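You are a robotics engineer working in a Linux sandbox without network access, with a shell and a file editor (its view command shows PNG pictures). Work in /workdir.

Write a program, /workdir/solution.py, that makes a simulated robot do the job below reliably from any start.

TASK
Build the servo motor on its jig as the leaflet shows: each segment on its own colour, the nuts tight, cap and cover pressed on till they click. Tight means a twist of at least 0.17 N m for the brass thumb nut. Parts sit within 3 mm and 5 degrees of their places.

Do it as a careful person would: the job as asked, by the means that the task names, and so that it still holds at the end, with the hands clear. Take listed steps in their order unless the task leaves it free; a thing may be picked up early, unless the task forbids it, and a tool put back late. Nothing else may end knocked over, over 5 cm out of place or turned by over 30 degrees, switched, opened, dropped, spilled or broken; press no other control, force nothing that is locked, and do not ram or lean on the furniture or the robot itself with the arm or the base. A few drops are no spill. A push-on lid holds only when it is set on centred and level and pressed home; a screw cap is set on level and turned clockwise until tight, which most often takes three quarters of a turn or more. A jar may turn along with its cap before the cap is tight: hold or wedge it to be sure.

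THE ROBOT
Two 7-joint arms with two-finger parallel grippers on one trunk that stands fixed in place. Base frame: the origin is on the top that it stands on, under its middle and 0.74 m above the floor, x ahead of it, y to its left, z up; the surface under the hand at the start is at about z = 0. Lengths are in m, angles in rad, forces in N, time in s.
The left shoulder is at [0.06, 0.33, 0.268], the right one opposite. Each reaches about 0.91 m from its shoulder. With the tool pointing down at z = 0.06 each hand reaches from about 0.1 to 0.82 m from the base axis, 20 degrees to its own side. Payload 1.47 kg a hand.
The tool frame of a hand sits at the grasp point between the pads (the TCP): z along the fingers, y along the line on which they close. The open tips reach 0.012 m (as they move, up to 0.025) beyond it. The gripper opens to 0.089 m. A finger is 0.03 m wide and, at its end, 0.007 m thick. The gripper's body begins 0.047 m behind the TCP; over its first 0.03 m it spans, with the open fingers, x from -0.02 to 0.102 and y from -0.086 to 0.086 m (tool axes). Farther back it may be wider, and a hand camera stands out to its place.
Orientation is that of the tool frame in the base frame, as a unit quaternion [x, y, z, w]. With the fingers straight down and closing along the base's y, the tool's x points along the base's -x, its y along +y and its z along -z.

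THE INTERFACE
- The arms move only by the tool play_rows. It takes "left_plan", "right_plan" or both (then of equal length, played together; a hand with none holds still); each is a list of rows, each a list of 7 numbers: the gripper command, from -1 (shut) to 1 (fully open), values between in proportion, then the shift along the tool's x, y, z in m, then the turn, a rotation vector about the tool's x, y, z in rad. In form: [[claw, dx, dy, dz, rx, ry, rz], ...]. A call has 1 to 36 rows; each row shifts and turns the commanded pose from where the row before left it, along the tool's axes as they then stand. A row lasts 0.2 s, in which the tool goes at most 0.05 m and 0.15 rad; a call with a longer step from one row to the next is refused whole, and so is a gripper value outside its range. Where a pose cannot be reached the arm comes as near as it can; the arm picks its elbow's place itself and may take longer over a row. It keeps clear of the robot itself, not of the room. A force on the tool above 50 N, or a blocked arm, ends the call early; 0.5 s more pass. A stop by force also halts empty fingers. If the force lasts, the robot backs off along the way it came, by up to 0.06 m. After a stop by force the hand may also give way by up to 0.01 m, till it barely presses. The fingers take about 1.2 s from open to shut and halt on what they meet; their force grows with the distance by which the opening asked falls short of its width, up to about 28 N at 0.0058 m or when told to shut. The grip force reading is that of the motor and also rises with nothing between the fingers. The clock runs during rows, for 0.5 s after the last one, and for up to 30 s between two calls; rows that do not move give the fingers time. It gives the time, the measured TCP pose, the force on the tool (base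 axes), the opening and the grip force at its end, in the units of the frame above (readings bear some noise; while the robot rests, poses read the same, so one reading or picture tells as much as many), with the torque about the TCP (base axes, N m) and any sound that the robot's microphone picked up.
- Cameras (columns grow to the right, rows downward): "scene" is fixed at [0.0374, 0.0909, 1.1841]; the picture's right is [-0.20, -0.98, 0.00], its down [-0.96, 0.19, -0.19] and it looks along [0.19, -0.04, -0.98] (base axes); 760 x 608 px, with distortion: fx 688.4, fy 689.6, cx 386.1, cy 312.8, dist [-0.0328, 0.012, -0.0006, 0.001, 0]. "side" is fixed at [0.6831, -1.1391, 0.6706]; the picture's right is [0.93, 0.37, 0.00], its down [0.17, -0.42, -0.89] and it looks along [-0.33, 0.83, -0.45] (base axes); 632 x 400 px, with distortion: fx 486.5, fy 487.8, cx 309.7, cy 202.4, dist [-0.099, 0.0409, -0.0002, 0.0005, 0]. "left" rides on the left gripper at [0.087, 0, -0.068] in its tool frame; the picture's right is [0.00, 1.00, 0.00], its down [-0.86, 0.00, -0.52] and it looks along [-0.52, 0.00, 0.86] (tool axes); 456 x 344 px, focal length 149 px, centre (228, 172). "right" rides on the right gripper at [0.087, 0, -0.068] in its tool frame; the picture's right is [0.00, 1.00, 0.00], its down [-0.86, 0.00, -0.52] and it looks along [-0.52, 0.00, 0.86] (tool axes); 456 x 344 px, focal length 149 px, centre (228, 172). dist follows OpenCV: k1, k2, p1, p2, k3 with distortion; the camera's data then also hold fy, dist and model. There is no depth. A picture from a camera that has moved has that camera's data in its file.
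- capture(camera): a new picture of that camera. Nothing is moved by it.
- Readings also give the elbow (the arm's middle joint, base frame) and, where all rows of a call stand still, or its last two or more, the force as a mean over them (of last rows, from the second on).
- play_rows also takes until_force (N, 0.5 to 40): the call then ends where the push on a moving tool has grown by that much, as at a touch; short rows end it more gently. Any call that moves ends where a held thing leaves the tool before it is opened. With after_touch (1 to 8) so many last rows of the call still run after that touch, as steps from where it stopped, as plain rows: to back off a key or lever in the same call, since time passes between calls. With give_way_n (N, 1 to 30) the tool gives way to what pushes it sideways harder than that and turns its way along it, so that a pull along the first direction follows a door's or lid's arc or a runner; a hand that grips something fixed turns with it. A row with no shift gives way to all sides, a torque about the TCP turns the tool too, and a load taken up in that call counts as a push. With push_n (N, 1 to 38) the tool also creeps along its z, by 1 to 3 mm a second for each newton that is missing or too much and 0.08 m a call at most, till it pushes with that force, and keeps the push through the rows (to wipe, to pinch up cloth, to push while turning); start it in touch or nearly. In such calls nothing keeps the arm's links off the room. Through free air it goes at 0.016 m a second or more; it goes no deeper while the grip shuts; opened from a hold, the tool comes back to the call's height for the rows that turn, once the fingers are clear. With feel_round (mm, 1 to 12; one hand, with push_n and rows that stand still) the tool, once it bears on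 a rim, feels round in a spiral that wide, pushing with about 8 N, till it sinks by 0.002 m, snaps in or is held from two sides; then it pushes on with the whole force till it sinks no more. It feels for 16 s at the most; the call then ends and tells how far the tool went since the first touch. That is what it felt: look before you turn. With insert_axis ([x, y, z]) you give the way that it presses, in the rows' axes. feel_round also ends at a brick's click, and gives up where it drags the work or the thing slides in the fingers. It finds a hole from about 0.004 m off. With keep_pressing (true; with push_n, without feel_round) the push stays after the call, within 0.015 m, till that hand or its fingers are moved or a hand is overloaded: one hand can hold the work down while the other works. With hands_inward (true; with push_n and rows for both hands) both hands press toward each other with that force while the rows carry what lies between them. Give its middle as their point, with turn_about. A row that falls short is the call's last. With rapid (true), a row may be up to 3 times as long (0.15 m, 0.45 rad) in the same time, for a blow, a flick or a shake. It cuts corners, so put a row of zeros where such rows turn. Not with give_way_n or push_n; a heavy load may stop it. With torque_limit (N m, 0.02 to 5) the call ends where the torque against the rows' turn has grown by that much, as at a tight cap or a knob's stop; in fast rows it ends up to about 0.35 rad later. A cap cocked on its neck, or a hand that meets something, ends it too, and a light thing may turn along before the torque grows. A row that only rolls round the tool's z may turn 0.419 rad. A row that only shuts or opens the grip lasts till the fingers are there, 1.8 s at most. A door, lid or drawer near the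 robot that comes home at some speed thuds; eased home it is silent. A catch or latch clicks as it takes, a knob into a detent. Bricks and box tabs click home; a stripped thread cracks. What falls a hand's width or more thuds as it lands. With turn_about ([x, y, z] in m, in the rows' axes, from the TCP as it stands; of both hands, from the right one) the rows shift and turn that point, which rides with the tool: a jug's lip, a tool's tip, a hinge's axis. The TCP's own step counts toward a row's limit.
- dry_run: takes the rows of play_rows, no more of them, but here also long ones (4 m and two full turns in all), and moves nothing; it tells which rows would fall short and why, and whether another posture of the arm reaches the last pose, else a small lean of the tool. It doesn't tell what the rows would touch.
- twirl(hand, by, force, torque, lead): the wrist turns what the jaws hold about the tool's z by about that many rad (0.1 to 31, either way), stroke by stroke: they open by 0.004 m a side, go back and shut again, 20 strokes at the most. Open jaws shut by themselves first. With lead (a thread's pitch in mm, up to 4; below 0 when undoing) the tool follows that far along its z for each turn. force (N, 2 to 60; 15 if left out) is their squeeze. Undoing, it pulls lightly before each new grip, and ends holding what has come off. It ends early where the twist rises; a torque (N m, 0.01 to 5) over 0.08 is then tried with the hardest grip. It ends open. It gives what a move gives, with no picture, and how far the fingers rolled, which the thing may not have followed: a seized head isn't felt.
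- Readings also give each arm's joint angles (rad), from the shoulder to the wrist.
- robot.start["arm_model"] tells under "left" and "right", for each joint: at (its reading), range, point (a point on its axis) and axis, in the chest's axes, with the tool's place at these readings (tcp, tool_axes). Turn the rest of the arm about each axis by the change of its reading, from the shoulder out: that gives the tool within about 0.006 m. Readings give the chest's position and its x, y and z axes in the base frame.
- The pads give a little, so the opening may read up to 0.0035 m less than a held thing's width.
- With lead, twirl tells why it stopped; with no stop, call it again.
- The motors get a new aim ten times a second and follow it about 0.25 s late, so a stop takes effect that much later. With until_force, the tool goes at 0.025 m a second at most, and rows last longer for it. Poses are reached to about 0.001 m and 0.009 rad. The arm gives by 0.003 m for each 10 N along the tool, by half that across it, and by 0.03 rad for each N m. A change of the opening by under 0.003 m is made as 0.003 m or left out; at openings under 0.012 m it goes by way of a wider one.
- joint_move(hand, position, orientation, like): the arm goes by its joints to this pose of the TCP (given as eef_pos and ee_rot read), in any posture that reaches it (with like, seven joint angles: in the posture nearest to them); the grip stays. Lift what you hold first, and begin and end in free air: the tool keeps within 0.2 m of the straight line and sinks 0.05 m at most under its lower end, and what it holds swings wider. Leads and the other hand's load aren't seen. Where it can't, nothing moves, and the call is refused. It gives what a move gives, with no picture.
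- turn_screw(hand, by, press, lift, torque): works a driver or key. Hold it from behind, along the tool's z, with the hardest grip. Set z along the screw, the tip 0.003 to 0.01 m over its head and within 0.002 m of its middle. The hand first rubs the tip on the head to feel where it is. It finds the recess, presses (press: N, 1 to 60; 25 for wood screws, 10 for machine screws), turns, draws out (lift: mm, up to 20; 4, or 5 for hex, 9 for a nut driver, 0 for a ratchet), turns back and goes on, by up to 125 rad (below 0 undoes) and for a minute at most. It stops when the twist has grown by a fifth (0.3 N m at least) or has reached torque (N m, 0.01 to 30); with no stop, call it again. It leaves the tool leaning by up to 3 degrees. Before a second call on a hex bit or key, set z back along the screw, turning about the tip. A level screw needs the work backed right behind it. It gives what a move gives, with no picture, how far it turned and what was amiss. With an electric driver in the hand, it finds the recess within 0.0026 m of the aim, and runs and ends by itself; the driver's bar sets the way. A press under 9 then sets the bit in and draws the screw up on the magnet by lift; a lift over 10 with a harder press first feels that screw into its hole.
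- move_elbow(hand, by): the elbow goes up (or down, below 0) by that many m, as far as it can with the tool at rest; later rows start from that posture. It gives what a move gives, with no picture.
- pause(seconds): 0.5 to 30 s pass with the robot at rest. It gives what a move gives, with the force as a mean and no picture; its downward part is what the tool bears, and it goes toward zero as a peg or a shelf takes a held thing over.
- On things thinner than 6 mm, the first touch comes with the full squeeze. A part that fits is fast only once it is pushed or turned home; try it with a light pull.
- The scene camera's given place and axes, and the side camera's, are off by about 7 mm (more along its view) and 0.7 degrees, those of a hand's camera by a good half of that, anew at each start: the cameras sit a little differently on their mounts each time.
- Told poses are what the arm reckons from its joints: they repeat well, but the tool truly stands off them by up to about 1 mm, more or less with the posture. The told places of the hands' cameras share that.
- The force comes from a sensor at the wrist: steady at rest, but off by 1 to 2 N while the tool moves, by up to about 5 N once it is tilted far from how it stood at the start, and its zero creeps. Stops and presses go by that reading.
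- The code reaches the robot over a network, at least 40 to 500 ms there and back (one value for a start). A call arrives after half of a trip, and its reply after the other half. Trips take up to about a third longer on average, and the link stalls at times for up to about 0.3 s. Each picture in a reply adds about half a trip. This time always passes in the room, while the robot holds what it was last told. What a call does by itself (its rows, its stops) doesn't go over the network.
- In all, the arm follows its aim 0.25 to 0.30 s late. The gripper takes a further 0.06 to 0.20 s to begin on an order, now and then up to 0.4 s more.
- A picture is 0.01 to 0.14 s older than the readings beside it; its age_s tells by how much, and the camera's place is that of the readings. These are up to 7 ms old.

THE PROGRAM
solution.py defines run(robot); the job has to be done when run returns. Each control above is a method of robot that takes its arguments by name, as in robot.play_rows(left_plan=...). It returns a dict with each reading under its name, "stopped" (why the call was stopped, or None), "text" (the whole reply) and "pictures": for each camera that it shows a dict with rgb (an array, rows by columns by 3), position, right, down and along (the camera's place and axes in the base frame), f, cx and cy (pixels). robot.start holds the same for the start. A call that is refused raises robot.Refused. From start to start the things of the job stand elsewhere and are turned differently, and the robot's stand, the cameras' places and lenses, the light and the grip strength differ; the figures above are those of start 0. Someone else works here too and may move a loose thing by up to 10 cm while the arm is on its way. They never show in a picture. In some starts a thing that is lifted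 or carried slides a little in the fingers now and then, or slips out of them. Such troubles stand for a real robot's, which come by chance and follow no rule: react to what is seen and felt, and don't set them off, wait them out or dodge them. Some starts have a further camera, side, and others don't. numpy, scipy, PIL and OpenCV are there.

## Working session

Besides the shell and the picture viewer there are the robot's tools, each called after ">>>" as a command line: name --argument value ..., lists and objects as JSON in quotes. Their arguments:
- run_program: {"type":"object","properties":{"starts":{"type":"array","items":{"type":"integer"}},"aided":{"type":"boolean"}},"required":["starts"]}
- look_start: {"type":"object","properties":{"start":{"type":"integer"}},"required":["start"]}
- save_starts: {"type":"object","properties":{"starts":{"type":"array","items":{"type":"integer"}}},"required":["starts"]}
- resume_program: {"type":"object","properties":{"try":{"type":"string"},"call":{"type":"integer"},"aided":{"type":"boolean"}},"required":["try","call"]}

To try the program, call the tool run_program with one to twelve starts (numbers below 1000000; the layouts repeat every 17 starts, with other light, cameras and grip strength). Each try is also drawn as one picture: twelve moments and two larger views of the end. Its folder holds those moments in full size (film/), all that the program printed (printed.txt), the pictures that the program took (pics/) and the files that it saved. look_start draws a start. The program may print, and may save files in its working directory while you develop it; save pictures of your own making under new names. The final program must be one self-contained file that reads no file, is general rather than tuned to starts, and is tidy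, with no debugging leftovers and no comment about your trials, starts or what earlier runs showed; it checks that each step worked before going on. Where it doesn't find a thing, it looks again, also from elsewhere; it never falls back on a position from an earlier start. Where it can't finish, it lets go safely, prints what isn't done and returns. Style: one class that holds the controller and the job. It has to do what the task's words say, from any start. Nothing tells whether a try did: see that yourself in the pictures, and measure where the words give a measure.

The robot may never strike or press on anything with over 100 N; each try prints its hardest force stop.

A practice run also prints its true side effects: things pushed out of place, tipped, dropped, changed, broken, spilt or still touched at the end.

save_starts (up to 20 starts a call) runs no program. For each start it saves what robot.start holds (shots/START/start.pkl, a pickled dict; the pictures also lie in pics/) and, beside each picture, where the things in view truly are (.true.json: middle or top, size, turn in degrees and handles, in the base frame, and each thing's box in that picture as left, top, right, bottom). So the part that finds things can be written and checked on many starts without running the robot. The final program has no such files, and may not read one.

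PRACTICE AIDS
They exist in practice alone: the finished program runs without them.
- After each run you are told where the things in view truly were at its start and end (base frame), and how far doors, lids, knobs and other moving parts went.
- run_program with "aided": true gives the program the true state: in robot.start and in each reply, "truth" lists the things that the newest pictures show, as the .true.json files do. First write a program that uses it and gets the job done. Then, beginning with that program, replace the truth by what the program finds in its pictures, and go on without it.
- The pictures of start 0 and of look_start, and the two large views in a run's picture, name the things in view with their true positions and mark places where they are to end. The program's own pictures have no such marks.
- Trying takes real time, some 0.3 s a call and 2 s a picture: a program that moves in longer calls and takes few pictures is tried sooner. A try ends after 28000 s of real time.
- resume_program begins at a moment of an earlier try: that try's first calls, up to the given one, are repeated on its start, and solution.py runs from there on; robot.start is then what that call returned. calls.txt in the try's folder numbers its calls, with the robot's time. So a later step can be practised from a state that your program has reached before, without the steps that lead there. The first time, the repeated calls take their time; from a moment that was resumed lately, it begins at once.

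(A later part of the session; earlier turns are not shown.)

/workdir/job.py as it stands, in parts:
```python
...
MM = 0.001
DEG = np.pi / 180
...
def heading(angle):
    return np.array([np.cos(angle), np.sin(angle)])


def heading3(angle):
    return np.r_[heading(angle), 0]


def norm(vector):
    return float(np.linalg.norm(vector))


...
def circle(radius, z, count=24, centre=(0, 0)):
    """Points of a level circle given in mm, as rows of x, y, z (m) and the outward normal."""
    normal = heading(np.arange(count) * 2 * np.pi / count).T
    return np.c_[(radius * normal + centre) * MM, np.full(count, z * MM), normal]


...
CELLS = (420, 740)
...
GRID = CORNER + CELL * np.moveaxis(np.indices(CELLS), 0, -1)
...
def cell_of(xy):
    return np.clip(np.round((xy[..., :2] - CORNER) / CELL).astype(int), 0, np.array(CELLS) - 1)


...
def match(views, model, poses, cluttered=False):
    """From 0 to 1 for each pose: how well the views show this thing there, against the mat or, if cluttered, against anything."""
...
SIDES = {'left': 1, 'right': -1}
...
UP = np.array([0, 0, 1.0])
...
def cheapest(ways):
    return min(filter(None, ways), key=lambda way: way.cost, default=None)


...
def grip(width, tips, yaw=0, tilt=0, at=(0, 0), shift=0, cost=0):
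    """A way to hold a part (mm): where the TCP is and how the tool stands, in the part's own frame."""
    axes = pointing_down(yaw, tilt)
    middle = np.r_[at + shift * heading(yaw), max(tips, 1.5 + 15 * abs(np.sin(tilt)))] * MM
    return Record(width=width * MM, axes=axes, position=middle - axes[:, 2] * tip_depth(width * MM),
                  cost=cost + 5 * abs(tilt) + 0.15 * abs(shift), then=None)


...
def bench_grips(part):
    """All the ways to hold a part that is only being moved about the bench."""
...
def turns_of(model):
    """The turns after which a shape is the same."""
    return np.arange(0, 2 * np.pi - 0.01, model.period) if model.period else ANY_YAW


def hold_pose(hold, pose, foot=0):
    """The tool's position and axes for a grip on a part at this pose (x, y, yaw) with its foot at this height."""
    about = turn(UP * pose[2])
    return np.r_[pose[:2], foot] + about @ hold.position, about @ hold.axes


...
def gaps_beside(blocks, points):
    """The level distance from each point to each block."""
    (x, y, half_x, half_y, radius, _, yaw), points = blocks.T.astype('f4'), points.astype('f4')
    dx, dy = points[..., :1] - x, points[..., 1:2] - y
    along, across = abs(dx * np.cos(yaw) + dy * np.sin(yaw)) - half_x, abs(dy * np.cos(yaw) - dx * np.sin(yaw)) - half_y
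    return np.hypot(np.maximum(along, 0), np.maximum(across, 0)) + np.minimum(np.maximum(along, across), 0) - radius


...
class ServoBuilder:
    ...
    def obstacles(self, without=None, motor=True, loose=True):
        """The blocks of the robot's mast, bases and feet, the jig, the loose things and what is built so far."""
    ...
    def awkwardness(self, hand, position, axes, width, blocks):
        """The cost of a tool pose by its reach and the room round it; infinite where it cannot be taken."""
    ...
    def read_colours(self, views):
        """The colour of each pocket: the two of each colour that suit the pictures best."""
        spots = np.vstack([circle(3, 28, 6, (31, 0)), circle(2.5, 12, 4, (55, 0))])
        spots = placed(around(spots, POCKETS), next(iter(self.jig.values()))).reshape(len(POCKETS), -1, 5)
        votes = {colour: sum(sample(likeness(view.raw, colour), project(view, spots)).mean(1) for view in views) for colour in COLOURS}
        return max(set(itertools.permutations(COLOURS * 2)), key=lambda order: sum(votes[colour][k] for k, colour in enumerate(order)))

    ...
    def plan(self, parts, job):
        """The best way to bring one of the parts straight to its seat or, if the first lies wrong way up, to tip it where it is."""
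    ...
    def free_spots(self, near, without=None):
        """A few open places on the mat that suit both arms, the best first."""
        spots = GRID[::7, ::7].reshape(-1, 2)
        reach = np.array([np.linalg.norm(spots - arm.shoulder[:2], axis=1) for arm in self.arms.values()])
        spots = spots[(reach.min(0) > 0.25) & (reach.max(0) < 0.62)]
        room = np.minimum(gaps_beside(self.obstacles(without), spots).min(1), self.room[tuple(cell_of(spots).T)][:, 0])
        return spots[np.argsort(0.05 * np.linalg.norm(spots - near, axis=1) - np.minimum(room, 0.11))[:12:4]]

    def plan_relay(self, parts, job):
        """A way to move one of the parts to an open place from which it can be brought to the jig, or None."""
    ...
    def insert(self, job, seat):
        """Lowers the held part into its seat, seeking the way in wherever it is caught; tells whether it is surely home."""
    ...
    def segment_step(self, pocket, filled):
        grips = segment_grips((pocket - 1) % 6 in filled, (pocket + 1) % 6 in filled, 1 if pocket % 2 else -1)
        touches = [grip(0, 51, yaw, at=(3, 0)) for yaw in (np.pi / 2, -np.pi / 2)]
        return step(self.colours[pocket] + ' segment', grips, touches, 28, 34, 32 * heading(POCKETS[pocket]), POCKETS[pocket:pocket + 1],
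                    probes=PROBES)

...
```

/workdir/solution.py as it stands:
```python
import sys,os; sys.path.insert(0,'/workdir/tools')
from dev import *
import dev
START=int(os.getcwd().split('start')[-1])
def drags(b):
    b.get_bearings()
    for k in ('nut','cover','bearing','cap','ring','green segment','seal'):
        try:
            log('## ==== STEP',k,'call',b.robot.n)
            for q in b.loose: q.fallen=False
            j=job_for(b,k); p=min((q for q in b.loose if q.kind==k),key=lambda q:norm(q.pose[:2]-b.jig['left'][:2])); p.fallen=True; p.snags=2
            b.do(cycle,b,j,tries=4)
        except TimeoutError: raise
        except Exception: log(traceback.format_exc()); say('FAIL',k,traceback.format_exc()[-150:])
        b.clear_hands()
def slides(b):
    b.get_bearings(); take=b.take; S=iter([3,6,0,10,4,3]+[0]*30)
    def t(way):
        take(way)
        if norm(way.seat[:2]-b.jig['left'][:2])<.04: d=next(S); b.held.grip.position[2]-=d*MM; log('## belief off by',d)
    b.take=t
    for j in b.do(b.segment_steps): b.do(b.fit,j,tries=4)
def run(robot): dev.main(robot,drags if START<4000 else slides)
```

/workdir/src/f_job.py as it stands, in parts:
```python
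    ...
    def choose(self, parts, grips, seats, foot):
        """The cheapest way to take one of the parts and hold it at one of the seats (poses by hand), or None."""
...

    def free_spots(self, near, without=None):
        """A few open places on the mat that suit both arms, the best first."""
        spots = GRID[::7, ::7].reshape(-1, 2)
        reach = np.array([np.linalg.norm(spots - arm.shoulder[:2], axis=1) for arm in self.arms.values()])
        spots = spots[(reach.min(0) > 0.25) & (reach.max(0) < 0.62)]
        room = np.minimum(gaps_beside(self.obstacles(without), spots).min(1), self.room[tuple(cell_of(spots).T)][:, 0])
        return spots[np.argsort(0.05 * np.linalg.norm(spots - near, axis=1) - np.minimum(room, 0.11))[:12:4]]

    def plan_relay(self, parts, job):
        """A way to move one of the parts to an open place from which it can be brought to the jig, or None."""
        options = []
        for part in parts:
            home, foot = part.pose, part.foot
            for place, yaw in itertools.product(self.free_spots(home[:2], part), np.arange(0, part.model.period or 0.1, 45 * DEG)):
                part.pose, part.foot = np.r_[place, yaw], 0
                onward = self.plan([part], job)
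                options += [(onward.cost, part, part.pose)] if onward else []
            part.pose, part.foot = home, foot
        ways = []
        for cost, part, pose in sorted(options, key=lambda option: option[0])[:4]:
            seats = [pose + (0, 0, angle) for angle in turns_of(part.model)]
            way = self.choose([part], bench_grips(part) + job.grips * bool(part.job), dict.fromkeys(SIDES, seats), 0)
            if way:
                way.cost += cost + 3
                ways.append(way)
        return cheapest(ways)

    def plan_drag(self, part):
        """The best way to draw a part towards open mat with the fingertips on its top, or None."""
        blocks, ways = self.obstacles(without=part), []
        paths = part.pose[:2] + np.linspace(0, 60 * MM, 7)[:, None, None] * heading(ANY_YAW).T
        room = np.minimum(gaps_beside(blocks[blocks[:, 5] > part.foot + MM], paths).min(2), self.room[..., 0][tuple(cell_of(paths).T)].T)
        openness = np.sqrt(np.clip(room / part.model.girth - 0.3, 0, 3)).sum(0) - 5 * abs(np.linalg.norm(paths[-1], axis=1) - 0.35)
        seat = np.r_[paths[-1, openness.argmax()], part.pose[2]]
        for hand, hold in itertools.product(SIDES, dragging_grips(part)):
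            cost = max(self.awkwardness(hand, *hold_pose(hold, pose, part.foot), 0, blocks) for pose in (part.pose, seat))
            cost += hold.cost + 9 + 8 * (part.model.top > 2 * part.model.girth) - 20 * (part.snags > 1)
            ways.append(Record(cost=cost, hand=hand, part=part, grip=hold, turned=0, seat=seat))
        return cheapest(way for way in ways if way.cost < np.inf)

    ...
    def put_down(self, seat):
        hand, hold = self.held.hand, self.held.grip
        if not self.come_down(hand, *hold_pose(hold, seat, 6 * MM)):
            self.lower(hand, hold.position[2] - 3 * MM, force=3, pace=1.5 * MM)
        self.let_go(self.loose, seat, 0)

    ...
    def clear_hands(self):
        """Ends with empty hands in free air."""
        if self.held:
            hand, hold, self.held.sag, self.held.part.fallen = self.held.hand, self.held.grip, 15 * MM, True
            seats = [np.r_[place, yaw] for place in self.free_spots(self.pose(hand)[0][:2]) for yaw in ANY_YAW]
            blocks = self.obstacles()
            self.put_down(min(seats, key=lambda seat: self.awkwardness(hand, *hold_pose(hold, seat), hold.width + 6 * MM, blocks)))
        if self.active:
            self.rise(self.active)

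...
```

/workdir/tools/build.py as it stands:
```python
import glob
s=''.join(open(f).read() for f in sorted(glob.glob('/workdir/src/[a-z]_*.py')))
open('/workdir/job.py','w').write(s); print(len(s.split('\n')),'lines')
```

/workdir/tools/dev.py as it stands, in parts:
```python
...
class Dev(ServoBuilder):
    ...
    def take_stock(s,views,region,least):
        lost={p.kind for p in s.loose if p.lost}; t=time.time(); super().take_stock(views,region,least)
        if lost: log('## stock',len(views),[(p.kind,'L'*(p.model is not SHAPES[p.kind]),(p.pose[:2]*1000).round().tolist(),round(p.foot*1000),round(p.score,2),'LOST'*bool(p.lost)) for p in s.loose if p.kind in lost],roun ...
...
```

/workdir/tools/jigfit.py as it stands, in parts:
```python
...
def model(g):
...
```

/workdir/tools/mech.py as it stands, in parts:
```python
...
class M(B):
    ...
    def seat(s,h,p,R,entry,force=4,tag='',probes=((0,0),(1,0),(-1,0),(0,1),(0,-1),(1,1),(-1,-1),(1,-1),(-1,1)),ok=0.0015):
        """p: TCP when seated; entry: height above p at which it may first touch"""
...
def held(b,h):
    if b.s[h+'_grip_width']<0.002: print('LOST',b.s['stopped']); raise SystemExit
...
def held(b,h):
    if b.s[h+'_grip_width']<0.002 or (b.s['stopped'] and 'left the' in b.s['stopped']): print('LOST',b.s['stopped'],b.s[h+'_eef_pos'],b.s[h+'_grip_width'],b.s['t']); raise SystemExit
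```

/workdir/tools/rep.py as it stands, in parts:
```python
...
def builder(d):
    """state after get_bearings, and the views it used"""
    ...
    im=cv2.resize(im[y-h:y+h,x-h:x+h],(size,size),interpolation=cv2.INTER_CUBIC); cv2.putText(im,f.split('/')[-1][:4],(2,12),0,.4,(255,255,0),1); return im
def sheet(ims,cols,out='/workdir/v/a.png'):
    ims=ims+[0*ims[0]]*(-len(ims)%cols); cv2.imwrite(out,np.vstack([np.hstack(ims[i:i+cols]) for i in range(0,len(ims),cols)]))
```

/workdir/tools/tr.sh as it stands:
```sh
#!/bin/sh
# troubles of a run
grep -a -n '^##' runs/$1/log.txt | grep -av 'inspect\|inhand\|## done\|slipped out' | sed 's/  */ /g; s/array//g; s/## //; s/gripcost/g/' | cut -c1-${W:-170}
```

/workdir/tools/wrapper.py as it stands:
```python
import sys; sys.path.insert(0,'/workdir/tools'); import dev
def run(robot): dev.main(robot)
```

>>> run_program --starts '[3012,3016,4009,4014]' --aided true

```text
start 3012: the program ran to its end; ended at 1092 s after 543 calls; force stops 0; side effects: none; picture: runs/050_start3012/film.png
truly, at the start (base frame, m): motor bearing middle [0.431, 0.144, 0.005], turned 0.0 degrees; motor bearing middle [0.163, 0.236, 0.005], turned -167.0 degrees; yellow stator segment middle [0.325, -0.006, 0.026], turned 120.0 degrees; green stator segment middle [0.079, 0.139, 0.026], turned 47.0 degrees; red stator segment middle [0.626, 0.297, 0.026], turned -114.0 degrees; yellow stator segment middle [0.137, -0.096, 0.026], turned -169.0 degrees; green stator segment middle [0.287, 0.052, 0.026], turned -25.0 degrees; red stator segment middle [0.434, -0.004, 0.026], turned -159.0 degrees; orange bus ring middle [0.317, 0.163, 0.005], turned -6.0 degrees; blue stator housing middle [0.448, -0.464, 0.034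], turned -68.0 degrees; servo rotor middle [0.3, -0.512, 0.07], turned 10.0 degrees; front shield middle [0.391, -0.624, 0.014], turned -24.0 degrees; brown lip seal middle [0.194, -0.125, 0.005], turned 18.0 degrees; black shaft spacer middle [0.323, -0.249, 0.005], turned 143.0 degrees; toothed pulley middle [0.24, -0.35, 0.011], turned 11.0 degrees; brass thumb nut middle [0.312, -0.294, 0.007], turned -2.0 degrees
truly, at the end (base frame, m): motor bearing middle [0.485, 0.088, 0.005], turned 0.0 degrees; motor bearing middle [0.163, 0.236, 0.005], turned -167.0 degrees; yellow stator segment middle [0.325, -0.006, 0.026], turned 120.0 degrees; green stator segment middle [0.079, 0.139, 0.026], turned 47.0 degrees; red stator segment middle [0.626, 0.297, 0.026], turned -114.0 degrees; yellow stator segment middle [0.137, -0.096, 0.026], turned -169.0 degrees; green stator segment middle [0.17, 0.05, 0.009], turned -25.0 degrees; red stator segment middle [0.434, -0.004, 0.026], turned -159.0 degrees; orange bus ring middle [0.317, 0.163, 0.005], turned -6.0 degrees; blue stator housing middle [0.448, -0.464, 0.034], turned -68.0 degrees; servo rotor middle [0.3, -0.512, 0.07], turned 10.0 degrees; front shield middle [0.391, -0.624, 0.014], turned -24.0 degrees; brown lip seal middle [0.207, -0.155, 0.005], turned 18.0 degrees; black shaft spacer middle [0.323, -0.249, 0.005], turned 143.0 degrees; toothed pulley middle [0.24, -0.35, 0.011], turned 11.0 degrees; brass thumb nut middle [0.251, -0.28, 0.007], turned -2.0 degrees
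drag nut right -9.5 | drag cover left -11.0 | drag bearing right -11.0 | drag cap left -10.6 | drag ring left -11.0 | the ring is not to be felt where it was seen | drag green segment left -3.0 | drag green segment left 9.0 | drag green segment right 9.0 | drag green segment right 9.0 | drag green segment left 9.0 | drag green segment left 9.0 | drag green segment right 9.0 | drag green segment left 9.0 | drag green segment left 9.0 | drag seal right -9.7
built 0 calls 543 sim 1091.2 real 953

start 3016: the program ran to its end; ended at 716 s after 395 calls; force stops 1, the hardest at 50 N; side effects: none; picture: runs/050_start3016/film.png
truly, at the start (base frame, m): motor bearing middle [0.363, -0.122, 0.005], turned -96.0 degrees; motor bearing middle [0.181, -0.057, 0.005], turned -23.0 degrees; yellow stator segment middle [0.264, 0.297, 0.026], turned 68.0 degrees; green stator segment middle [0.255, -0.08, 0.026], turned 5.0 degrees; red stator segment middle [0.293, 0.159, 0.026], turned -18.0 degrees; yellow stator segment middle [0.437, -0.18, 0.026], turned 167.0 degrees; green stator segment middle [0.34, -0.055, 0.026], turned 33.0 degrees; red stator segment middle [0.199, -0.25, 0.026], turned -99.0 degrees; orange bus ring middle [0.474, 0.098, 0.005], turned -50.0 degrees; blue stator housing middle [0.214, -0.446, 0.034], turned -51.0 degrees; servo rotor middle [0.346, -0.581, 0.07], turned 140.0 degrees; front shield middle [0.485, -0.609, 0.014], turned -1.0 degrees; brown lip seal middle [0.281, -0.348, 0.005], turned -128.0 degrees; black shaft spacer middle [0.151, -0.703, 0.005], turned 81.0 degrees; toothed pulley middle [0.373, -0.759, 0.011], turned 178.0 degrees; brass thumb nut middle [0.235, -0.639, 0.007], turned 48.0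 degrees
truly, at the end (base frame, m): motor bearing middle [0.414, -0.093, 0.005], turned -96.0 degrees; motor bearing middle [0.181, -0.057, 0.005], turned -23.0 degrees; yellow stator segment middle [0.264, 0.297, 0.026], turned 68.0 degrees; green stator segment middle [0.267, -0.084, 0.026], turned 126.0 degrees; red stator segment middle [0.293, 0.159, 0.026], turned -18.0 degrees; yellow stator segment middle [0.437, -0.18, 0.026], turned 167.0 degrees; green stator segment middle [0.34, -0.055, 0.026], turned 33.0 degrees; red stator segment middle [0.199, -0.25, 0.026], turned -99.0 degrees; orange bus ring middle [0.474, 0.098, 0.005], turned -50.0 degrees; blue stator housing middle [0.214, -0.446, 0.034], turned -51.0 degrees; servo rotor middle [0.346, -0.581, 0.07], turned 140.0 degrees; front shield middle [0.485, -0.609, 0.014], turned -1.0 degrees; brown lip seal middle [0.283, -0.35, 0.005], turned -128.0 degrees; black shaft spacer middle [0.151, -0.703, 0.005], turned 81.0 degrees; toothed pulley middle [0.373, -0.759, 0.011], turned 178.0 degrees; brass thumb nut middle [0.235, -0.639, 0.007], turned 48.0 degrees
drag nut right -11.0 | drag cover left -9.4 | [put down cover] | drag bearing left -11.0 | drag cap right -11.0 | drag ring left -11.0 | the ring is not to be felt where it was seen | drag green segment right -3.0 | [put down green segment] | [put down green segment] | drag seal right -9.9
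built 0 calls 395 sim 716.2 real 618

start 4009: the program ran to its end; ended at 575 s after 344 calls; force stops 0; side effects: none; picture: runs/050_start4009/film.png
truly, at the start (base frame, m): motor bearing middle [0.343, 0.197, 0.005], turned -10.0 degrees; motor bearing middle [0.131, 0.117, 0.005], turned 112.0 degrees; yellow stator segment middle [0.352, 0.036, 0.026], turned -113.0 degrees; green stator segment middle [0.21, 0.027, 0.026], turned 85.0 degrees; red stator segment middle [0.286, 0.148, 0.026], turned 143.0 degrees; yellow stator segment middle [0.337, 0.418, 0.026], turned -22.0 degrees; green stator segment middle [0.291, 0.06, 0.026], turned -157.0 degrees; red stator segment middle [0.094, 0.017, 0.026], turned -14.0 degrees; orange bus ring middle [0.488, 0.237, 0.005], turned -95.0 degrees; blue stator housing middle [0.102, -0.121, 0.034], turned 17.0 degrees; servo rotor middle [0.385, -0.033, 0.07], turned -18.0 degrees; front shield middle [0.567, -0.397, 0.014], turned 43.0 degrees; brown lip seal middle [0.357, -0.355, 0.005], turned 61.0 degrees; black shaft spacer middle [0.211, -0.3, 0.005], turned 130.0 degrees; toothed pulley middle [0.23, -0.393, 0.011], turned 8.0 degrees; brass thumb nut middle [0.142, -0.233, 0.007], turned 89.0 degrees
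truly, at the end (base frame, m): motor bearing middle [0.343, 0.197, 0.005], turned -10.0 degrees; motor bearing middle [0.131, 0.117, 0.005], turned 112.0 degrees; yellow stator segment middle [0.29, -0.068, 0.054], turned 90.0 degrees; green stator segment middle [0.317, -0.116, 0.054], turned -29.0 degrees; red stator segment middle [0.318, -0.085, 0.054], turned 31.0 degrees; yellow stator segment middle [0.29, -0.132, 0.054], turned -90.0 degrees; green stator segment middle [0.262, -0.084, 0.054], turned 150.0 degrees; red stator segment middle [0.262, -0.116, 0.054], turned -151.0 degrees; orange bus ring middle [0.488, 0.237, 0.005], turned -95.0 degrees; blue stator housing middle [0.102, -0.121, 0.034], turned 17.0 degrees; servo rotor middle [0.385, -0.033, 0.07], turned -18.0 degrees; front shield middle [0.567, -0.397, 0.014], turned 43.0 degrees; brown lip seal middle [0.357, -0.355, 0.005], turned 61.0 degrees; black shaft spacer middle [0.211, -0.3, 0.005], turned 130.0 degrees; toothed pulley middle [0.23, -0.393, 0.011], turned 8.0 degrees; brass thumb nut middle [0.142, -0.233, 0.007], turned 89.0 degrees
[over green segment [-0.5 -0.1  3.1] tilt 0] | [over red segment [-1.9  0.4  5.5] tilt 0] | [over green segment [-0.3 -0.2  9.5] tilt 0] | [put down red segment] | [over red segment [-0.5 -0.2  4.2] tilt 0] | [over yellow segment [ 0.3 -1.   3.5] tilt 0] | the yellow segment does not go into its place | [put down yellow segment]
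built 6 calls 344 sim 574.4 real 475

start 4014: the program ran to its end; ended at 475 s after 298 calls; force stops 0; side effects: none; picture: runs/050_start4014/film.png
truly, at the start (base frame, m): motor bearing middle [0.484, 0.38, 0.005], turned -80.0 degrees; motor bearing middle [0.327, 0.025, 0.005], turned 163.0 degrees; yellow stator segment middle [0.315, 0.113, 0.026], turned -75.0 degrees; green stator segment middle [0.434, 0.155, 0.026], turned 58.0 degrees; red stator segment middle [0.456, 0.043, 0.026], turned -122.0 degrees; yellow stator segment middle [0.385, 0.006, 0.026], turned 121.0 degrees; green stator segment middle [0.402, 0.329, 0.026], turned -2.0 degrees; red stator segment middle [0.157, 0.081, 0.026], turned 82.0 degrees; orange bus ring middle [0.615, 0.306, 0.005], turned 141.0 degrees; blue stator housing middle [0.397, -0.437, 0.034], turned 170.0 degrees; servo rotor middle [0.295, -0.313, 0.07], turned -175.0 degrees; front shield middle [0.437, -0.573, 0.014], turned 89.0 degrees; brown lip seal middle [0.305, -0.5, 0.005], turned -7.0 degrees; black shaft spacer middle [0.229, -0.229, 0.005], turned 91.0 degrees; toothed pulley middle [0.221, -0.381, 0.011], turned -20.0 degrees; brass thumb nut middle [0.154, -0.161, 0.007], turned 178.0 degrees
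truly, at the end (base frame, m): motor bearing middle [0.484, 0.38, 0.005], turned -80.0 degrees; motor bearing middle [0.327, 0.025, 0.005], turned 163.0 degrees; yellow stator segment middle [0.341, -0.132, 0.054], turned -88.0 degrees; green stator segment middle [0.368, -0.115, 0.054], turned -30.0 degrees; red stator segment middle [0.313, -0.116, 0.053], turned -147.0 degrees; yellow stator segment middle [0.34, -0.068, 0.054], turned 90.0 degrees; green stator segment middle [0.312, -0.083, 0.054], turned 150.0 degrees; red stator segment middle [0.367, -0.084, 0.054], turned 30.0 degrees; orange bus ring middle [0.615, 0.306, 0.005], turned 141.0 degrees; blue stator housing middle [0.397, -0.437, 0.034], turned 170.0 degrees; servo rotor middle [0.295, -0.313, 0.07], turned -175.0 degrees; front shield middle [0.437, -0.573, 0.014], turned 89.0 degrees; brown lip seal middle [0.305, -0.5, 0.005], turned -7.0 degrees; black shaft spacer middle [0.229, -0.229, 0.005], turned 91.0 degrees; toothed pulley middle [0.221, -0.381, 0.011], turned -20.0 degrees; brass thumb nut middle [0.154, -0.161, 0.007], turned 178.0 degrees
[over yellow segment [-0.5  0.7  3.5] tilt 0] | [over green segment [ 0.5 -0.7  5.7] tilt 0] | [over yellow segment [ 0.1 -0.1  9.6] tilt 1] | [over green segment [0.1 0.3 3. ] tilt 0] | [over red segment [-0.3 -0.1  2.3] tilt 1]
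built 6 calls 298 sim 474.7 real 396
```

```bash
cd /workdir && for r in 3012 3016; do W=130 tools/tr.sh 050_start$r | grep -av "STEP\|jig" | sed 's/^[0-9]*://; s/foot 0 //; s/call //' | tr '\n' ';' | cut -c1-3800; echo; echo; done; for r in 4009 4014; do grep -a "^## \(belief\|caught\|hemmed\|felt\|pressed\)" runs/050_start$r/log.txt | sed 's/## //; s/ [a-z]* segment//' | tr '\n' ';'; echo; done
```

```text
fallen nut 80 upright [ 313.3 -293.3 0. ] true (([ 312., -294., 7.]), 0, -2.0);drag nut right -9.5;from [ 313.3 -293.3] to [ 255.4 -277.7];stock 5 [('nut', '', [554.0, -453.0], 0, 0.77, ''), ('nut', '', [198.0, -649.0], 0, 0.74, ''), ('nut', '', [252.0, -279.0], 0,;fallen nut 104 upright [ 251.7 -279.1 0. ] true (([ 251., -280., 7.]), 0, -2.0);fallen cover 109 upright [442.4 204.5 -5.3] true None;drag cover left -11.0;from [442.4 204.5] to [426.9 262.4];stock 5 [('cover', '', [432.0, 258.0], 0, 0.77, '')] 1;fallen cover 130 upright [430.8 257.2 -4.3] true None;fallen bearing 133 upright [430.8 143.6 0. ] true (([431., 144., 5.]), 0, 0.0);fallen bearing 140 upright [432.6 145.5 0. ] true (([431., 144., 5.]), 0, 0.0);fallen bearing 147 upright [431. 143.5 0. ] true (([431., 144., 5.]), 0, 0.0);drag bearing right -11.0;from [431. 143.5] to [388.6 101.1];stock 5 [('bearing', '', [161.0, 237.0], 0, 0.73, ''), ('bearing', '', [388.0, 102.0], 0, 0.69, '')] 2;fallen bearing 176 upright [389. 101.9 0. ] true (([389., 102., 5.]), 0, 0.0);fallen cap 180 upright [222.7 4.4 0. ] true None;drag cap left -10.6;from [222.7 4.4] to [282.7 4.4];stock 5 [('cap', '', [278.0, 6.0], 0, 0.77, '')] 2;fallen cap 207 upright [278.9 6. 0. ] true None;fallen ring 214 upright [316.7 162.9 0. ] true (([317., 163., 5.]), 0, -6.0);drag ring left -11.0;from [316.7 162.9] to [286.7 214.8];the ring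 is not to be felt where it was seen;stock 5 [('ring', '', [317.0, 163.0], 0, 0.58, 'LOST')] 2;stock 21 [('ring', '', [318.0, 165.0], 0, 0.29, '')] 9;fallen ring 286 upright [317.7 164.6 0. ] true (([317., 163., 5.]), 0, -6.0);fallen green segment 293 upright [286.7 51.4 335.4] true (([287., 52., 26.]), 0, -25.0);drag green segment left -3.0;from [286.7 51.4] to [244.2 93.8];stock 5 [('green segment', '', [79.0, 138.0], 0, 0.33, ''), ('green segment', 'L', [259.0, 65.0], 0, 0.5, '')] 2;fallen green segment 321 lying [258.4 63.6 155.1] true (([258., 64., 9.]), 90, -25.0);drag green segment left 9.0;from [258.4 63.6] to [206.5 93.6];stock 5 [('green segment', '', [79.0, 138.0], 0, 0.33, ''), ('green segment', 'L', [208.0, 94.0], 0, 0.5, '')] 2;fallen green segment 347 lying [208. 93.8 154.1] true (([207., 92., 9.]), 90, -25.0);drag green segment right 9.0;from [208. 93.8] to [165.6 51.4];stock 5 [('green segment', 'L', [167.0, 55.0], 0, 0.49, ''), ('green segment', '', [80.0, 139.0], 0, 0.33, '')] 2;fallen green segment 367 lying [166.4 53.7 154.5] true (([166., 52., 9.]), 90, -25.0);drag green segment right 9.0;from [166.4 53.7] to [208.8 96.2];stock 5 [('green segment', '', [80.0, 139.0], 0, 0.33, ''), ('green segment', 'L', [209.0, 98.0], 0, 0.49, '')] 2;fallen green segment 392 lying [207.4 95.1 154. ] true (([208., 96., 9.]), 90, -25.0);drag green segment left 9.0;from [207.4 95.1] to [164.9 52.7];stock 5 [('green segment', 'L', [167.0, 55.0], 0, 0.48, ''), ('green segment', '', [79.0, 139.0], 0, 0.33, '')] 1;fallen green segment 421 lying [166.4 51.7 154. ] true (([167., 52., 9.]), 90, -25.0);drag green segment left 9.0;from [166.4 51.7] to [208.8 94.1];stock 5 [('green segment', '', [79.0, 139.0], 0, 0.33, ''), ('green segment', 'L', [210.0, 95.0], 0, 0.5, '')] 1;fallen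 green segment 446 lying [210.7 94.7 154.2] true (([209., 93., 9.]), 90, -25.0);drag green segment right 9.0;from [210.7 94.7] to [168.3 52.2];stock 5 [('green segment', 'L', [169.0, 56.0], 0, 0.49, ''), ('green segment', '', [79.0, 140.0], 0, 0.32, '')] 2;fallen green segment 470 lying [167.6 52.5 154.3] true (([168., 53., 9.]), 90, -25.0);drag green segment left 9.0;from [167.6 52.5] to [210.1 95. ];stock 5 [('green segment', '', [79.0, 140.0], 0, 0.32, ''), ('green segment', 'L', [212.0, 96.0], 0, 0.49, '')] 1;fallen green segment 501 lying [210.6 92.8 154.2] true (([211., 93., 9.]), 90, -25.0);drag


fallen nut 78 upright [ 336.5 -445.4 0. ] true None;drag nut right -11.0;from [ 336.5 -445.4] to [ 294.1 -403. ];stock 5 [('nut', '', [235.0, -641.0], 0, 0.85, ''), ('nut', '', [125.0, -580.0], 0, 0.68, ''), ('nut', '', [296.0, -403.0], 0,;fallen nut 101 upright [ 296.2 -403.6 0. ] true None;fallen cover 107 upright [ 94. -13. 66.3] true None;drag cover left -9.4;from [ 94. -13.] to [136.4 29.4];stock 5 [('cover', '', [124.0, 15.0], 0, 0.88, '')] 1;fallen cover 134 upright [123.6 14.9 63.1] true None;take cover right cost 8.0 g 1.0 seat [246. 45. 270.];fallen cover 152 upright [246.3 44.8 90.1] true None;fallen bearing 159 upright [ 362.1 -122.2 0. ] true (([ 363., -122., 5.]), 0, -96.0);drag bearing left -11.0;from [ 362.1 -122.2] to [414.1 -92.2];stock 5 [('bearing', '', [414.0, -92.0], 0, 0.76, ''), ('bearing', '', [180.0, -55.0], 0, 0.66, '')] 2;fallen bearing 187 upright [415.6 -92.5 0. ] true (([414., -93., 5.]), 0, -96.0);fallen cap 190 upright [454.6 -4.8 0. ] true None;drag cap right -11.0;from [454.6 -4.8] to [394.6 -4.8];stock 5 [('cap', '', [400.0, -5.0], 0, 0.71, '')] 2;fallen cap 211 upright [399.6 -4.4 0. ] true None;fallen ring 217 upright [474. 97.6 0. ]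 true (([474., 98., 5.]), 0, -50.0);drag ring left -11.0;from [474. 97.6] to [444. 149.6];the ring is not to be felt where it was seen;stock 5 [('ring', '', [474.0, 98.0], 0, 0.46, 'LOST')] 1;stock 21 [('ring', '', [473.0, 98.0], 0, 0.31, '')] 9;fallen ring 293 upright [475.6 98.4 0. ] true (([474., 98., 5.]), 0, -50.0);fallen green segment 300 upright [255. -80.2 4.6] true (([255., -80., 26.]), 0, 5.0);fallen green segment 307 upright [256.5 -79.3 5.2] true (([255., -80., 26.]), 0, 5.0);drag green segment right -3.0;from [256.5 -79.3] to [ 308.4 -109.3];stock 5 [('green segment', '', [341.0, -55.0], 0, 0.85, ''), ('green segment', 'L', [286.0, -90.0], 0, 0.57, '')] 2;fallen green segment 329 lying [287.9 -91.5 160. ] true (([285., -91., 9.]), 90, 71.0);take green segment right cost 8.0 g 0.0 seat [267. -81. 135.];fallen green segment 347 lying [267.9 -82.6 133.8] true (([266., -82., 9.]), 90, 45.0);take green segment right cost 1.9 g 4.8 seat [267.9 -82.6 133.8];tip green segment right 1.9 [1.723, 0.419, -0.351, 2.381, -0.691, 1.108, 2.721];fallen green segment 368 upright [268.2 -82.5 127.1] true (([267., -84., 26.]), 180, 126.0);fallen seal 373 upright [ 281.8 -348.3 0. ] true (([ 281., -348., 5.]), 0, -128.0);drag seal right -9.9;from [ 281.8 -348.3] to [ 333.8 -378.3];stock 5 [('seal', '', [284.0, -351.0], 0, 0.6, '')] 2;fallen seal 395 upright [ 283.3 -350.2 0. ] true (([ 283., -350., 5.]), 0, -128.0);


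belief off by 3;caught 36.1;hemmed True;felt 0.2;belief off by 6;caught 37.2;hemmed True;felt 0.1;belief off by 0;caught 33.4;hemmed False;belief off by 10;caught 38.0;hemmed True;felt 0.1;belief off by 4;caught 32.3;hemmed True;felt 0.0;belief off by 3;caught 31.2;hemmed False;caught 31.0;caught 31.2;caught 31.2;caught 31.1;caught 31.0;caught 30.9;caught 31.3;caught 31.6;caught 31.3;caught 31.4;caught 31.3;caught 31.6;caught 31.4;caught 31.8;caught 31.6;caught 31.8;belief off by 0;
belief off by 3;caught 33.0;hemmed True;felt -0.2;belief off by 6;caught 34.0;hemmed True;felt -0.4;belief off by 0;belief off by 10;caught 37.9;hemmed True;felt -0.3;belief off by 4;caught 31.8;hemmed True;felt -0.4;belief off by 3;caught 30.8;hemmed False;caught 31.2;caught 30.9;caught 31.0;caught 31.0;caught 31.0;caught 31.4;caught 31.3;caught 31.1;caught 31.7;caught 30.7;caught 31.2;caught 31.1;caught 31.1;caught 31.2;caught 31.3;caught 31.0;felt -0.1;
```

```bash
cd /workdir && cat > tools/ex.sh <<'E'
#!/bin/sh
# ex.sh RUN PATTERN BEFORE AFTER [nth]
n=$(grep -a -n "$2" runs/$1/log.txt | sed -n "${5:-1}p" | cut -d: -f1); sed -n "$((n-$3)),$((n+$4))p" runs/$1/log.txt | sed 's/play_ //; s/  */ /g; s/{.until_force.: /u/; s/\[[0-9]*\]//' | cut -c1-${W:-170}
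E
chmod +x tools/ex.sh; tools/ex.sh 050_start4009 "hemmed False" 6 1 2; tools/ex.sh 050_start4014 "hemmed False" 5 0;  tools/ex.sh 050_start4014 "hemmed True" 5 0 2; tools/ex.sh 050_start4009 "hemmed False" 5 0 1; W=220 tools/ex.sh 050_start3016 "limit at 50" 7 4;  tools/ex.sh 050_start3016 "drag seal" 0 8
```

```text
## over yellow segment inhand err [ 0.3 -1. 3.5] tilt 0
261 t=445 l [ 294.1 -130. 101.1] y=-180 w=14.0 F=[0.2, 0.2, 0.8] u2.5}  row 9: TOUCH
## caught yellow segment 31.2
262 t=446 l [ 293.9 -129.9 101.6] y=-180 w=14.0 F=[0.1, 0.1, -0.4]  
263 t=448 l [ 294.2 -131.7 101.4] y=-180 w=14.0 F=[-0.4, 3.2, 0.4] u4}  
264 t=449 l [ 294.2 -130.2 102.2] y=-180 w=14.0 F=[0.3, -0.3, -0.6]  
## hemmed False
265 t=450 l [ 294. -129.9 104.1] y=-180 w=14.0 F=[0.1, -0.1, -0.6]  
238 t=398 l [ 312.7 -111.6 101.2] y=120 w=14.0 F=[0.7, -0.5, 0.0] u2.5}  row 9: TOUCH
## caught red segment 30.8
239 t=399 l [ 312.7 -111.3 101.6] y=120 w=14.0 F=[0.8, -0.3, -1.2]  
240 t=401 l [ 311.9 -112.8 102.3] y=120 w=14.0 F=[3.4, 1.3, -0.5] u4}  
241 t=402 l [ 312.6 -111.8 101.8] y=120 w=14.0 F=[1.0, -0.4, -1.2]  
## hemmed False
122 t=203 l [ 369.8 -111.6 84.2] y=60 w=18.0 F=[0.6, -0.1, 0.1] u2.5}  row 7: TOUCH
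## caught green segment 34.0
123 t=204 l [ 369.7 -111.5 84.7] y=60 w=18.0 F=[0.4, 0.2, -1.2]  
124 t=206 l [ 370.4 -111.9 85.2] y=60 w=18.0 F=[-0.8, 1.3, -0.6] u4}  row 5: TOUCH
125 t=207 l [ 370.3 -111.9 84.8] y=60 w=18.0 F=[0.2, 0.3, -1.0]  
## hemmed True
153 t=265 l [285.8 -68. 89.5] y=0 w=18.1 F=[0.1, -0.1, -0.9] u2.5}  row 7: TOUCH
## caught yellow segment 33.4
154 t=266 l [285.7 -67.5 90. ] y=0 w=18.1 F=[0.0, -0.1, -1.2]  
155 t=268 l [285.6 -64.2 90.3] y=0 w=18.1 F=[-0.1, -0.3, -0.9] u4}  
156 t=269 l [285.4 -68.2 90.9] y=0 w=18.1 F=[-0.1, -0.1, -1.0]  
## hemmed False
## fallen seal call 373 upright [ 281.8 -348.3 0. ] foot 0 true (array([ 281., -348., 5.]), 0, -128.0)
## drag seal right -9.9
## from [ 281.8 -348.3] to [ 333.8 -378.3]
374 t=674 r [ 283.6 -435.6 113. ] y=-88 w=0.0 F=[0.0, 0.0, 0.4]  
375 t=677 joint r [ 281.8 -347.8 113.1] y=180 w=0.0 F=[0.0, 0.0, 0.2] [-0.1, -0.8, 0.0, 3.0, 0.0, 0.9, -0.1]  
376 t=679 r [ 281.4 -348.6 93.3] y=-180 w=0.0 F=[-0.1, 0.2, 0.4]  
377 t=685 r [ 282.2 -348.3 34.5] y=-180 w=0.0 F=[-1.0, 0.0, 3.6] u6}  row 27: TOUCH
378 t=686 r [ 289.6 -352.6 34.5] y=180 w=0.0 F=[0.9, -0.8, 2.0] {'push_n': 5}  row 5: the force on the tool passed its limit at 50 N (the readings are from after the stop)
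379 t=687 r [ 288.8 -352.6 41.1] y=-180 w=0.0 F=[-0.1, 0.0, 0.1]  
380 t=689 r [ 289.3 -353.2 106.9] y=180 w=0.0 F=[0.0, -0.1, 0.2]  
381 t=692 r [ 289.4 -354. 299.8] y=180 w=0.0 F=[0.1, -0.1, 0.2]  
382 t=692 joint r [ 282.3 -370.1 299.5] y=170 w=0.0 F=[0.1, 0.0, 0.4] [-0.2, -0.9, -0.0, 2.5, -0.0, 1.5, 0.0]  
## drag seal right -9.9
## from [ 281.8 -348.3] to [ 333.8 -378.3]
374 t=674 r [ 283.6 -435.6 113. ] y=-88 w=0.0 F=[0.0, 0.0, 0.4]  
375 t=677 joint r [ 281.8 -347.8 113.1] y=180 w=0.0 F=[0.0, 0.0, 0.2] [-0.1, -0.8, 0.0, 3.0, 0.0, 0.9, -0.1]  
376 t=679 r [ 281.4 -348.6 93.3] y=-180 w=0.0 F=[-0.1, 0.2, 0.4]  
377 t=685 r [ 282.2 -348.3 34.5] y=-180 w=0.0 F=[-1.0, 0.0, 3.6] u6}  row 27: TOUCH
378 t=686 r [ 289.6 -352.6 34.5] y=180 w=0.0 F=[0.9, -0.8, 2.0] {'push_n': 5}  row 5: the force on the tool passed its limit at 50 N (the readings are from after the stop
379 t=687 r [ 288.8 -352.6 41.1] y=-180 w=0.0 F=[-0.1, 0.0, 0.1]  
380 t=689 r [ 289.3 -353.2 106.9] y=180 w=0.0 F=[0.0, -0.1, 0.2]  
```

```bash
cd /workdir && cat > /tmp/e4.py <<'E'
import sys; sys.path.insert(0,'/workdir/tools'); from ed import sub
sub('f', "here + UP * MM + 3.5 * MM * heading3(yaw), pace=0.7 * MM, until_force=4)", "here + UP * MM + 5 * MM * heading3(yaw), pace=0.8 * MM, until_force=3.5)",
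"hold.cost + 9 + 8 * (part.model.top > 2 * part.model.girth) - 20 * (part.snags > 1)", "hold.cost + 20 * (part.snags < 2) - 20 * (part.snags > 1)",
"way.cost > 11 or", "way.cost > 20 or",
"np.linspace(0, 1, 16)], push_n=5)", "np.linspace(0, 1, 21)], push_n=5, until_force=15)")
sub('c', '''    return [grip(0, part.model.blocks[0, 5] / MM, yaw, tilt, aside * heading(yaw + np.pi / 2), shift, 0.15 * abs(aside))
            for yaw in ANY_YAW for aside in (0, 6, -6) for''', '''    *_, radius, top = part.model.blocks[0] / MM
    return [grip(0, top, yaw, tilt, aside * heading(yaw + np.pi / 2), shift, 0.1 * abs(aside))
            for yaw in ANY_YAW for aside in ((radius - 8, 8 - radius) if radius > 30 else (0, 6, -6)) for''')
E
python3 /tmp/e4.py && python3 tools/build.py && cat > tools/t7.py <<'E'
from rep import *
b,views=builder('050_start3012'); room=b.room
b.colours=b.read_colours(views[-10:]); b.take_stock(views,np.ones(CELLS,bool),.1); b.active='left'
p=min((q for q in b.loose if q.kind=='green segment'),key=lambda q:norm(q.pose[:2]-(.287,.052))); p.model=p.model.lying; p.fallen=True
j=b.segment_step(b.colours.index('green'),[])
for pose in [(258.4,63.6,155.1),(208,94,154),(166,53,154)]:
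    p.pose=np.array(pose)*[MM,MM,DEG]; w=b.plan([p],j); r=b.plan_relay([p],j); print(w and w.cost,r and (r.cost,r.seat,r.grip.cost))
sp=b.free_spots(p.pose[:2],p); print(sp*1000)
for s in sp:
    for y in (0,45,90,135):
        p.pose=np.r_[s,y*DEG]; w=b.plan([p],j); print(s*1000,y,w and round(w.cost,1))
img=np.full(CELLS+(3,),255,'u1'); img[b.room[...,0]<3*MM]=160; img[gaps_beside(b.obstacles(p),GRID).min(2)<0]=(90,90,90)
for s in sp: cv2.circle(img,tuple(cell_of(s)[::-1].tolist()),3,(0,0,255),-1)
cv2.imwrite('/workdir/v/a.png',cv2.resize(img[60:400,90:650][::-1,::-1],None,fx=1.5,fy=1.5))
E
python3 tools/t7.py
```

```text
1585 lines
4.0621045396399875 (np.float64(39.07879329759898), array([0.2, 0.1, 3.1]), 0.0)
None (np.float64(39.08486278873923), array([0.2, 0.1, 0. ]), 0.0)
None None
[[183. 108.]
 [162.  66.]
 [141.  66.]]
[183. 108.] 0 None
[183. 108.] 45 None
[183. 108.] 90 None
[183. 108.] 135 None
[162.  66.] 0 None
[162.  66.] 45 None
[162.  66.] 90 None
[162.  66.] 135 None
[141.  66.] 0 None
[141.  66.] 45 None
[141.  66.] 90 None
[141.  66.] 135 None
```

View /workdir/v/a.png

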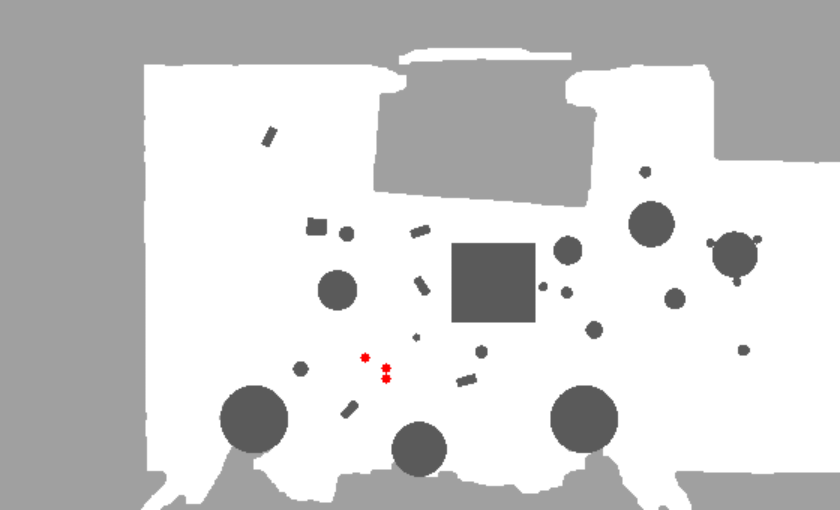

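```bash
cd /workdir && cat > /tmp/e5.py <<'E'
import sys; sys.path.insert(0,'/workdir/tools'); from ed import sub
s=open('/workdir/src/f_job.py').read()
a=s.index('    def free_spots'); b=s.index('    def plan_drag')
s=s[:a]+'''    def free_spots(self, near, without=None):
        """Open places on the mat, well apart: a few that both arms reach and a few that suit one of them."""
        spots, chosen = GRID[::7, ::7].reshape(-1, 2), []
        reach = np.array([np.linalg.norm(spots - arm.shoulder[:2], axis=1) for arm in self.arms.values()])
        room = np.minimum(gaps_beside(self.obstacles(without), spots).min(1), self.room[tuple(cell_of(spots).T)][:, 0])
        merit = np.minimum(room, 0.13) - 0.1 * np.linalg.norm(spots - near, axis=1)
        for suitable in 3 * [(reach.min(0) > 0.25) & (reach.max(0) < 0.62)] + 3 * [abs(reach.min(0) - 0.38) < 0.1]:
            chosen.append(spots[np.argmax(merit - ~suitable)])
            merit -= 0.5 * (np.linalg.norm(spots - chosen[-1], axis=1) < 70 * MM)
        return [place for place in chosen if gaps_beside(self.obstacles(without), place).min() > 30 * MM]

    def plan_relay(self, parts, job):
        """A way to move one of the parts to an open place from which it can be brought to the jig, or None."""
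        ways = []
        for part in parts:
            home, foot, grips = part.pose, part.foot, bench_grips(part) + job.grips * bool(part.job)
            for place in self.free_spots(home[:2], part):
                options = []
                for yaw in np.arange(0, part.model.period or 0.1, 45 * DEG):
                    part.pose, part.foot = np.r_[place, yaw], 0
                    onward = self.plan([part], job)
                    options += [(onward.cost + 2.5 + 2 * norm(place - home[:2]), yaw)] if onward else []
                part.pose, part.foot = home, foot
                for cost, yaw in sorted(options)[:2]:
                    if cost < min((way.cost for way in ways), default=np.inf):
                        seats = [np.r_[place, yaw + angle] for angle in turns_of(part.model)]
                        way = self.choose([part], grips, dict.fromkeys(SIDES, seats), 0)
                        ways += [Record(**{**vars(way), 'cost': way.cost + cost})] if way else []
        return cheapest(ways)

'''+s[b:]
open('/workdir/src/f_job.py','w').write(s)
sub('f', '''            seats = [np.r_[place, yaw] for place in self.free_spots(self.pose(hand)[0][:2]) for yaw in ANY_YAW]
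            blocks = self.obstacles()
            self.put_down(min(seats, key=lambda seat: self.awkwardness(hand, *hold_pose(hold, seat), hold.width + 6 * MM, blocks)))
''', '''            here, blocks, width = self.pose(hand)[0][:2], self.obstacles(), max(hold.width + 6 * MM, 1.6 * self.held.part.model.girth)
            seats = [np.r_[place, yaw] for place in self.free_spots(here) for yaw in ANY_YAW]
            self.put_down(min(seats, key=lambda seat: 3 * norm(seat[:2] - here) + self.awkwardness(hand, *hold_pose(hold, seat), width, blocks)))
''')
sub('f', "width = self.pose(hand)[0][:2], self.obstacles(), max(hold.width + 6 * MM, 1.6 * self.held.part.model.girth)", "width = self.pose(hand)[0][:2], self.obstacles(), hold.width + 6 * MM")
E
python3 /tmp/e5.py && python3 tools/build.py && sed -i 's/^p=min/import time; t0=time.time()\np=min/; s/^sp=b.free_spots/print(time.time()-t0); sp=np.array(b.free_spots/; s/p.pose\[:2\],p); print(sp/p.pose[:2],p)); print(sp/' tools/t7.py && python3 tools/t7.py | tr '\n' ';'
```

```text
1588 lines
4.0621045396399875 (np.float64(2.961749826458533), array([0.3, 0.1, 0.8]), 0.0);None (np.float64(3.0684370588278846), array([0.3, 0.1, 3.9]), 0.0);None (np.float64(3.122034489485014), array([0.3, 0.1, 3.9]), 0.0);1.8172681331634521;[[183. 108.]; [141.  45.]; [267.  66.]; [351. 339.]; [435. 360.]; [330. 423.]];[183. 108.] 0 None;[183. 108.] 45 None;[183. 108.] 90 None;[183. 108.] 135 None;[141.  45.] 0 None;[141.  45.] 45 None;[141.  45.] 90 None;[141.  45.] 135 None;[267.  66.] 0 23.2;[267.  66.] 45 0.3;[267.  66.] 90 None;[267.  66.] 135 None;[351. 339.] 0 None;[351. 339.] 45 None;[351. 339.] 90 0.3;[351. 339.] 135 None;[435. 360.] 0 None;[435. 360.] 45 4.3;[435. 360.] 90 0.3;[435. 360.] 135 1.9;[330. 423.] 0 None;[330. 423.] 45 None;[330.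 423.] 90 12.7;[330. 423.] 135 10.5;
```

```bash
cd /workdir && cat tools/build.py && cat > /tmp/e6.py <<'E'
import sys; sys.path.insert(0,'/workdir/tools'); from ed import sub
sub('b', "    total, weights = 0, 1e-3\n", "    total, weights = np.zeros(CELLS, 'f4'), 1e-3\n")
E
python3 /tmp/e6.py; cat >> tools/build.py <<'E'
import re
open('/workdir/final.py','w').write(''.join(l for l in open('/workdir/job.py') if not re.match(r"\s+print\('(caught|felt|pressed)'",l)))
E
python3 tools/build.py; diff job.py final.py; cp tools/wrapper.py solution.py; python3 -c "print([(s,s%17) for s in range(2040,2057)])"
```

```text
import glob
s=''.join(open(f).read() for f in sorted(glob.glob('/workdir/src/[a-z]_*.py')))
open('/workdir/job.py','w').write(s); print(len(s.split('\n')),'lines')
1588 lines
1407d1406
<             print('caught', job.kind, round(foot / MM, 1))
1460d1458
<         print('felt', job.kind, round(above / MM, 1))
1463d1460
<             print('pressed', self.clicked, round((self.height(hand) - position[2]) / MM, 1))
1469d1465
<             print('pressed', round(above / MM, 1))
[(2040, 0), (2041, 1), (2042, 2), (2043, 3), (2044, 4), (2045, 5), (2046, 6), (2047, 7), (2048, 8), (2049, 9), (2050, 10), (2051, 11), (2052, 12), (2053, 13), (2054, 14), (2055, 15), (2056, 16)]
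```

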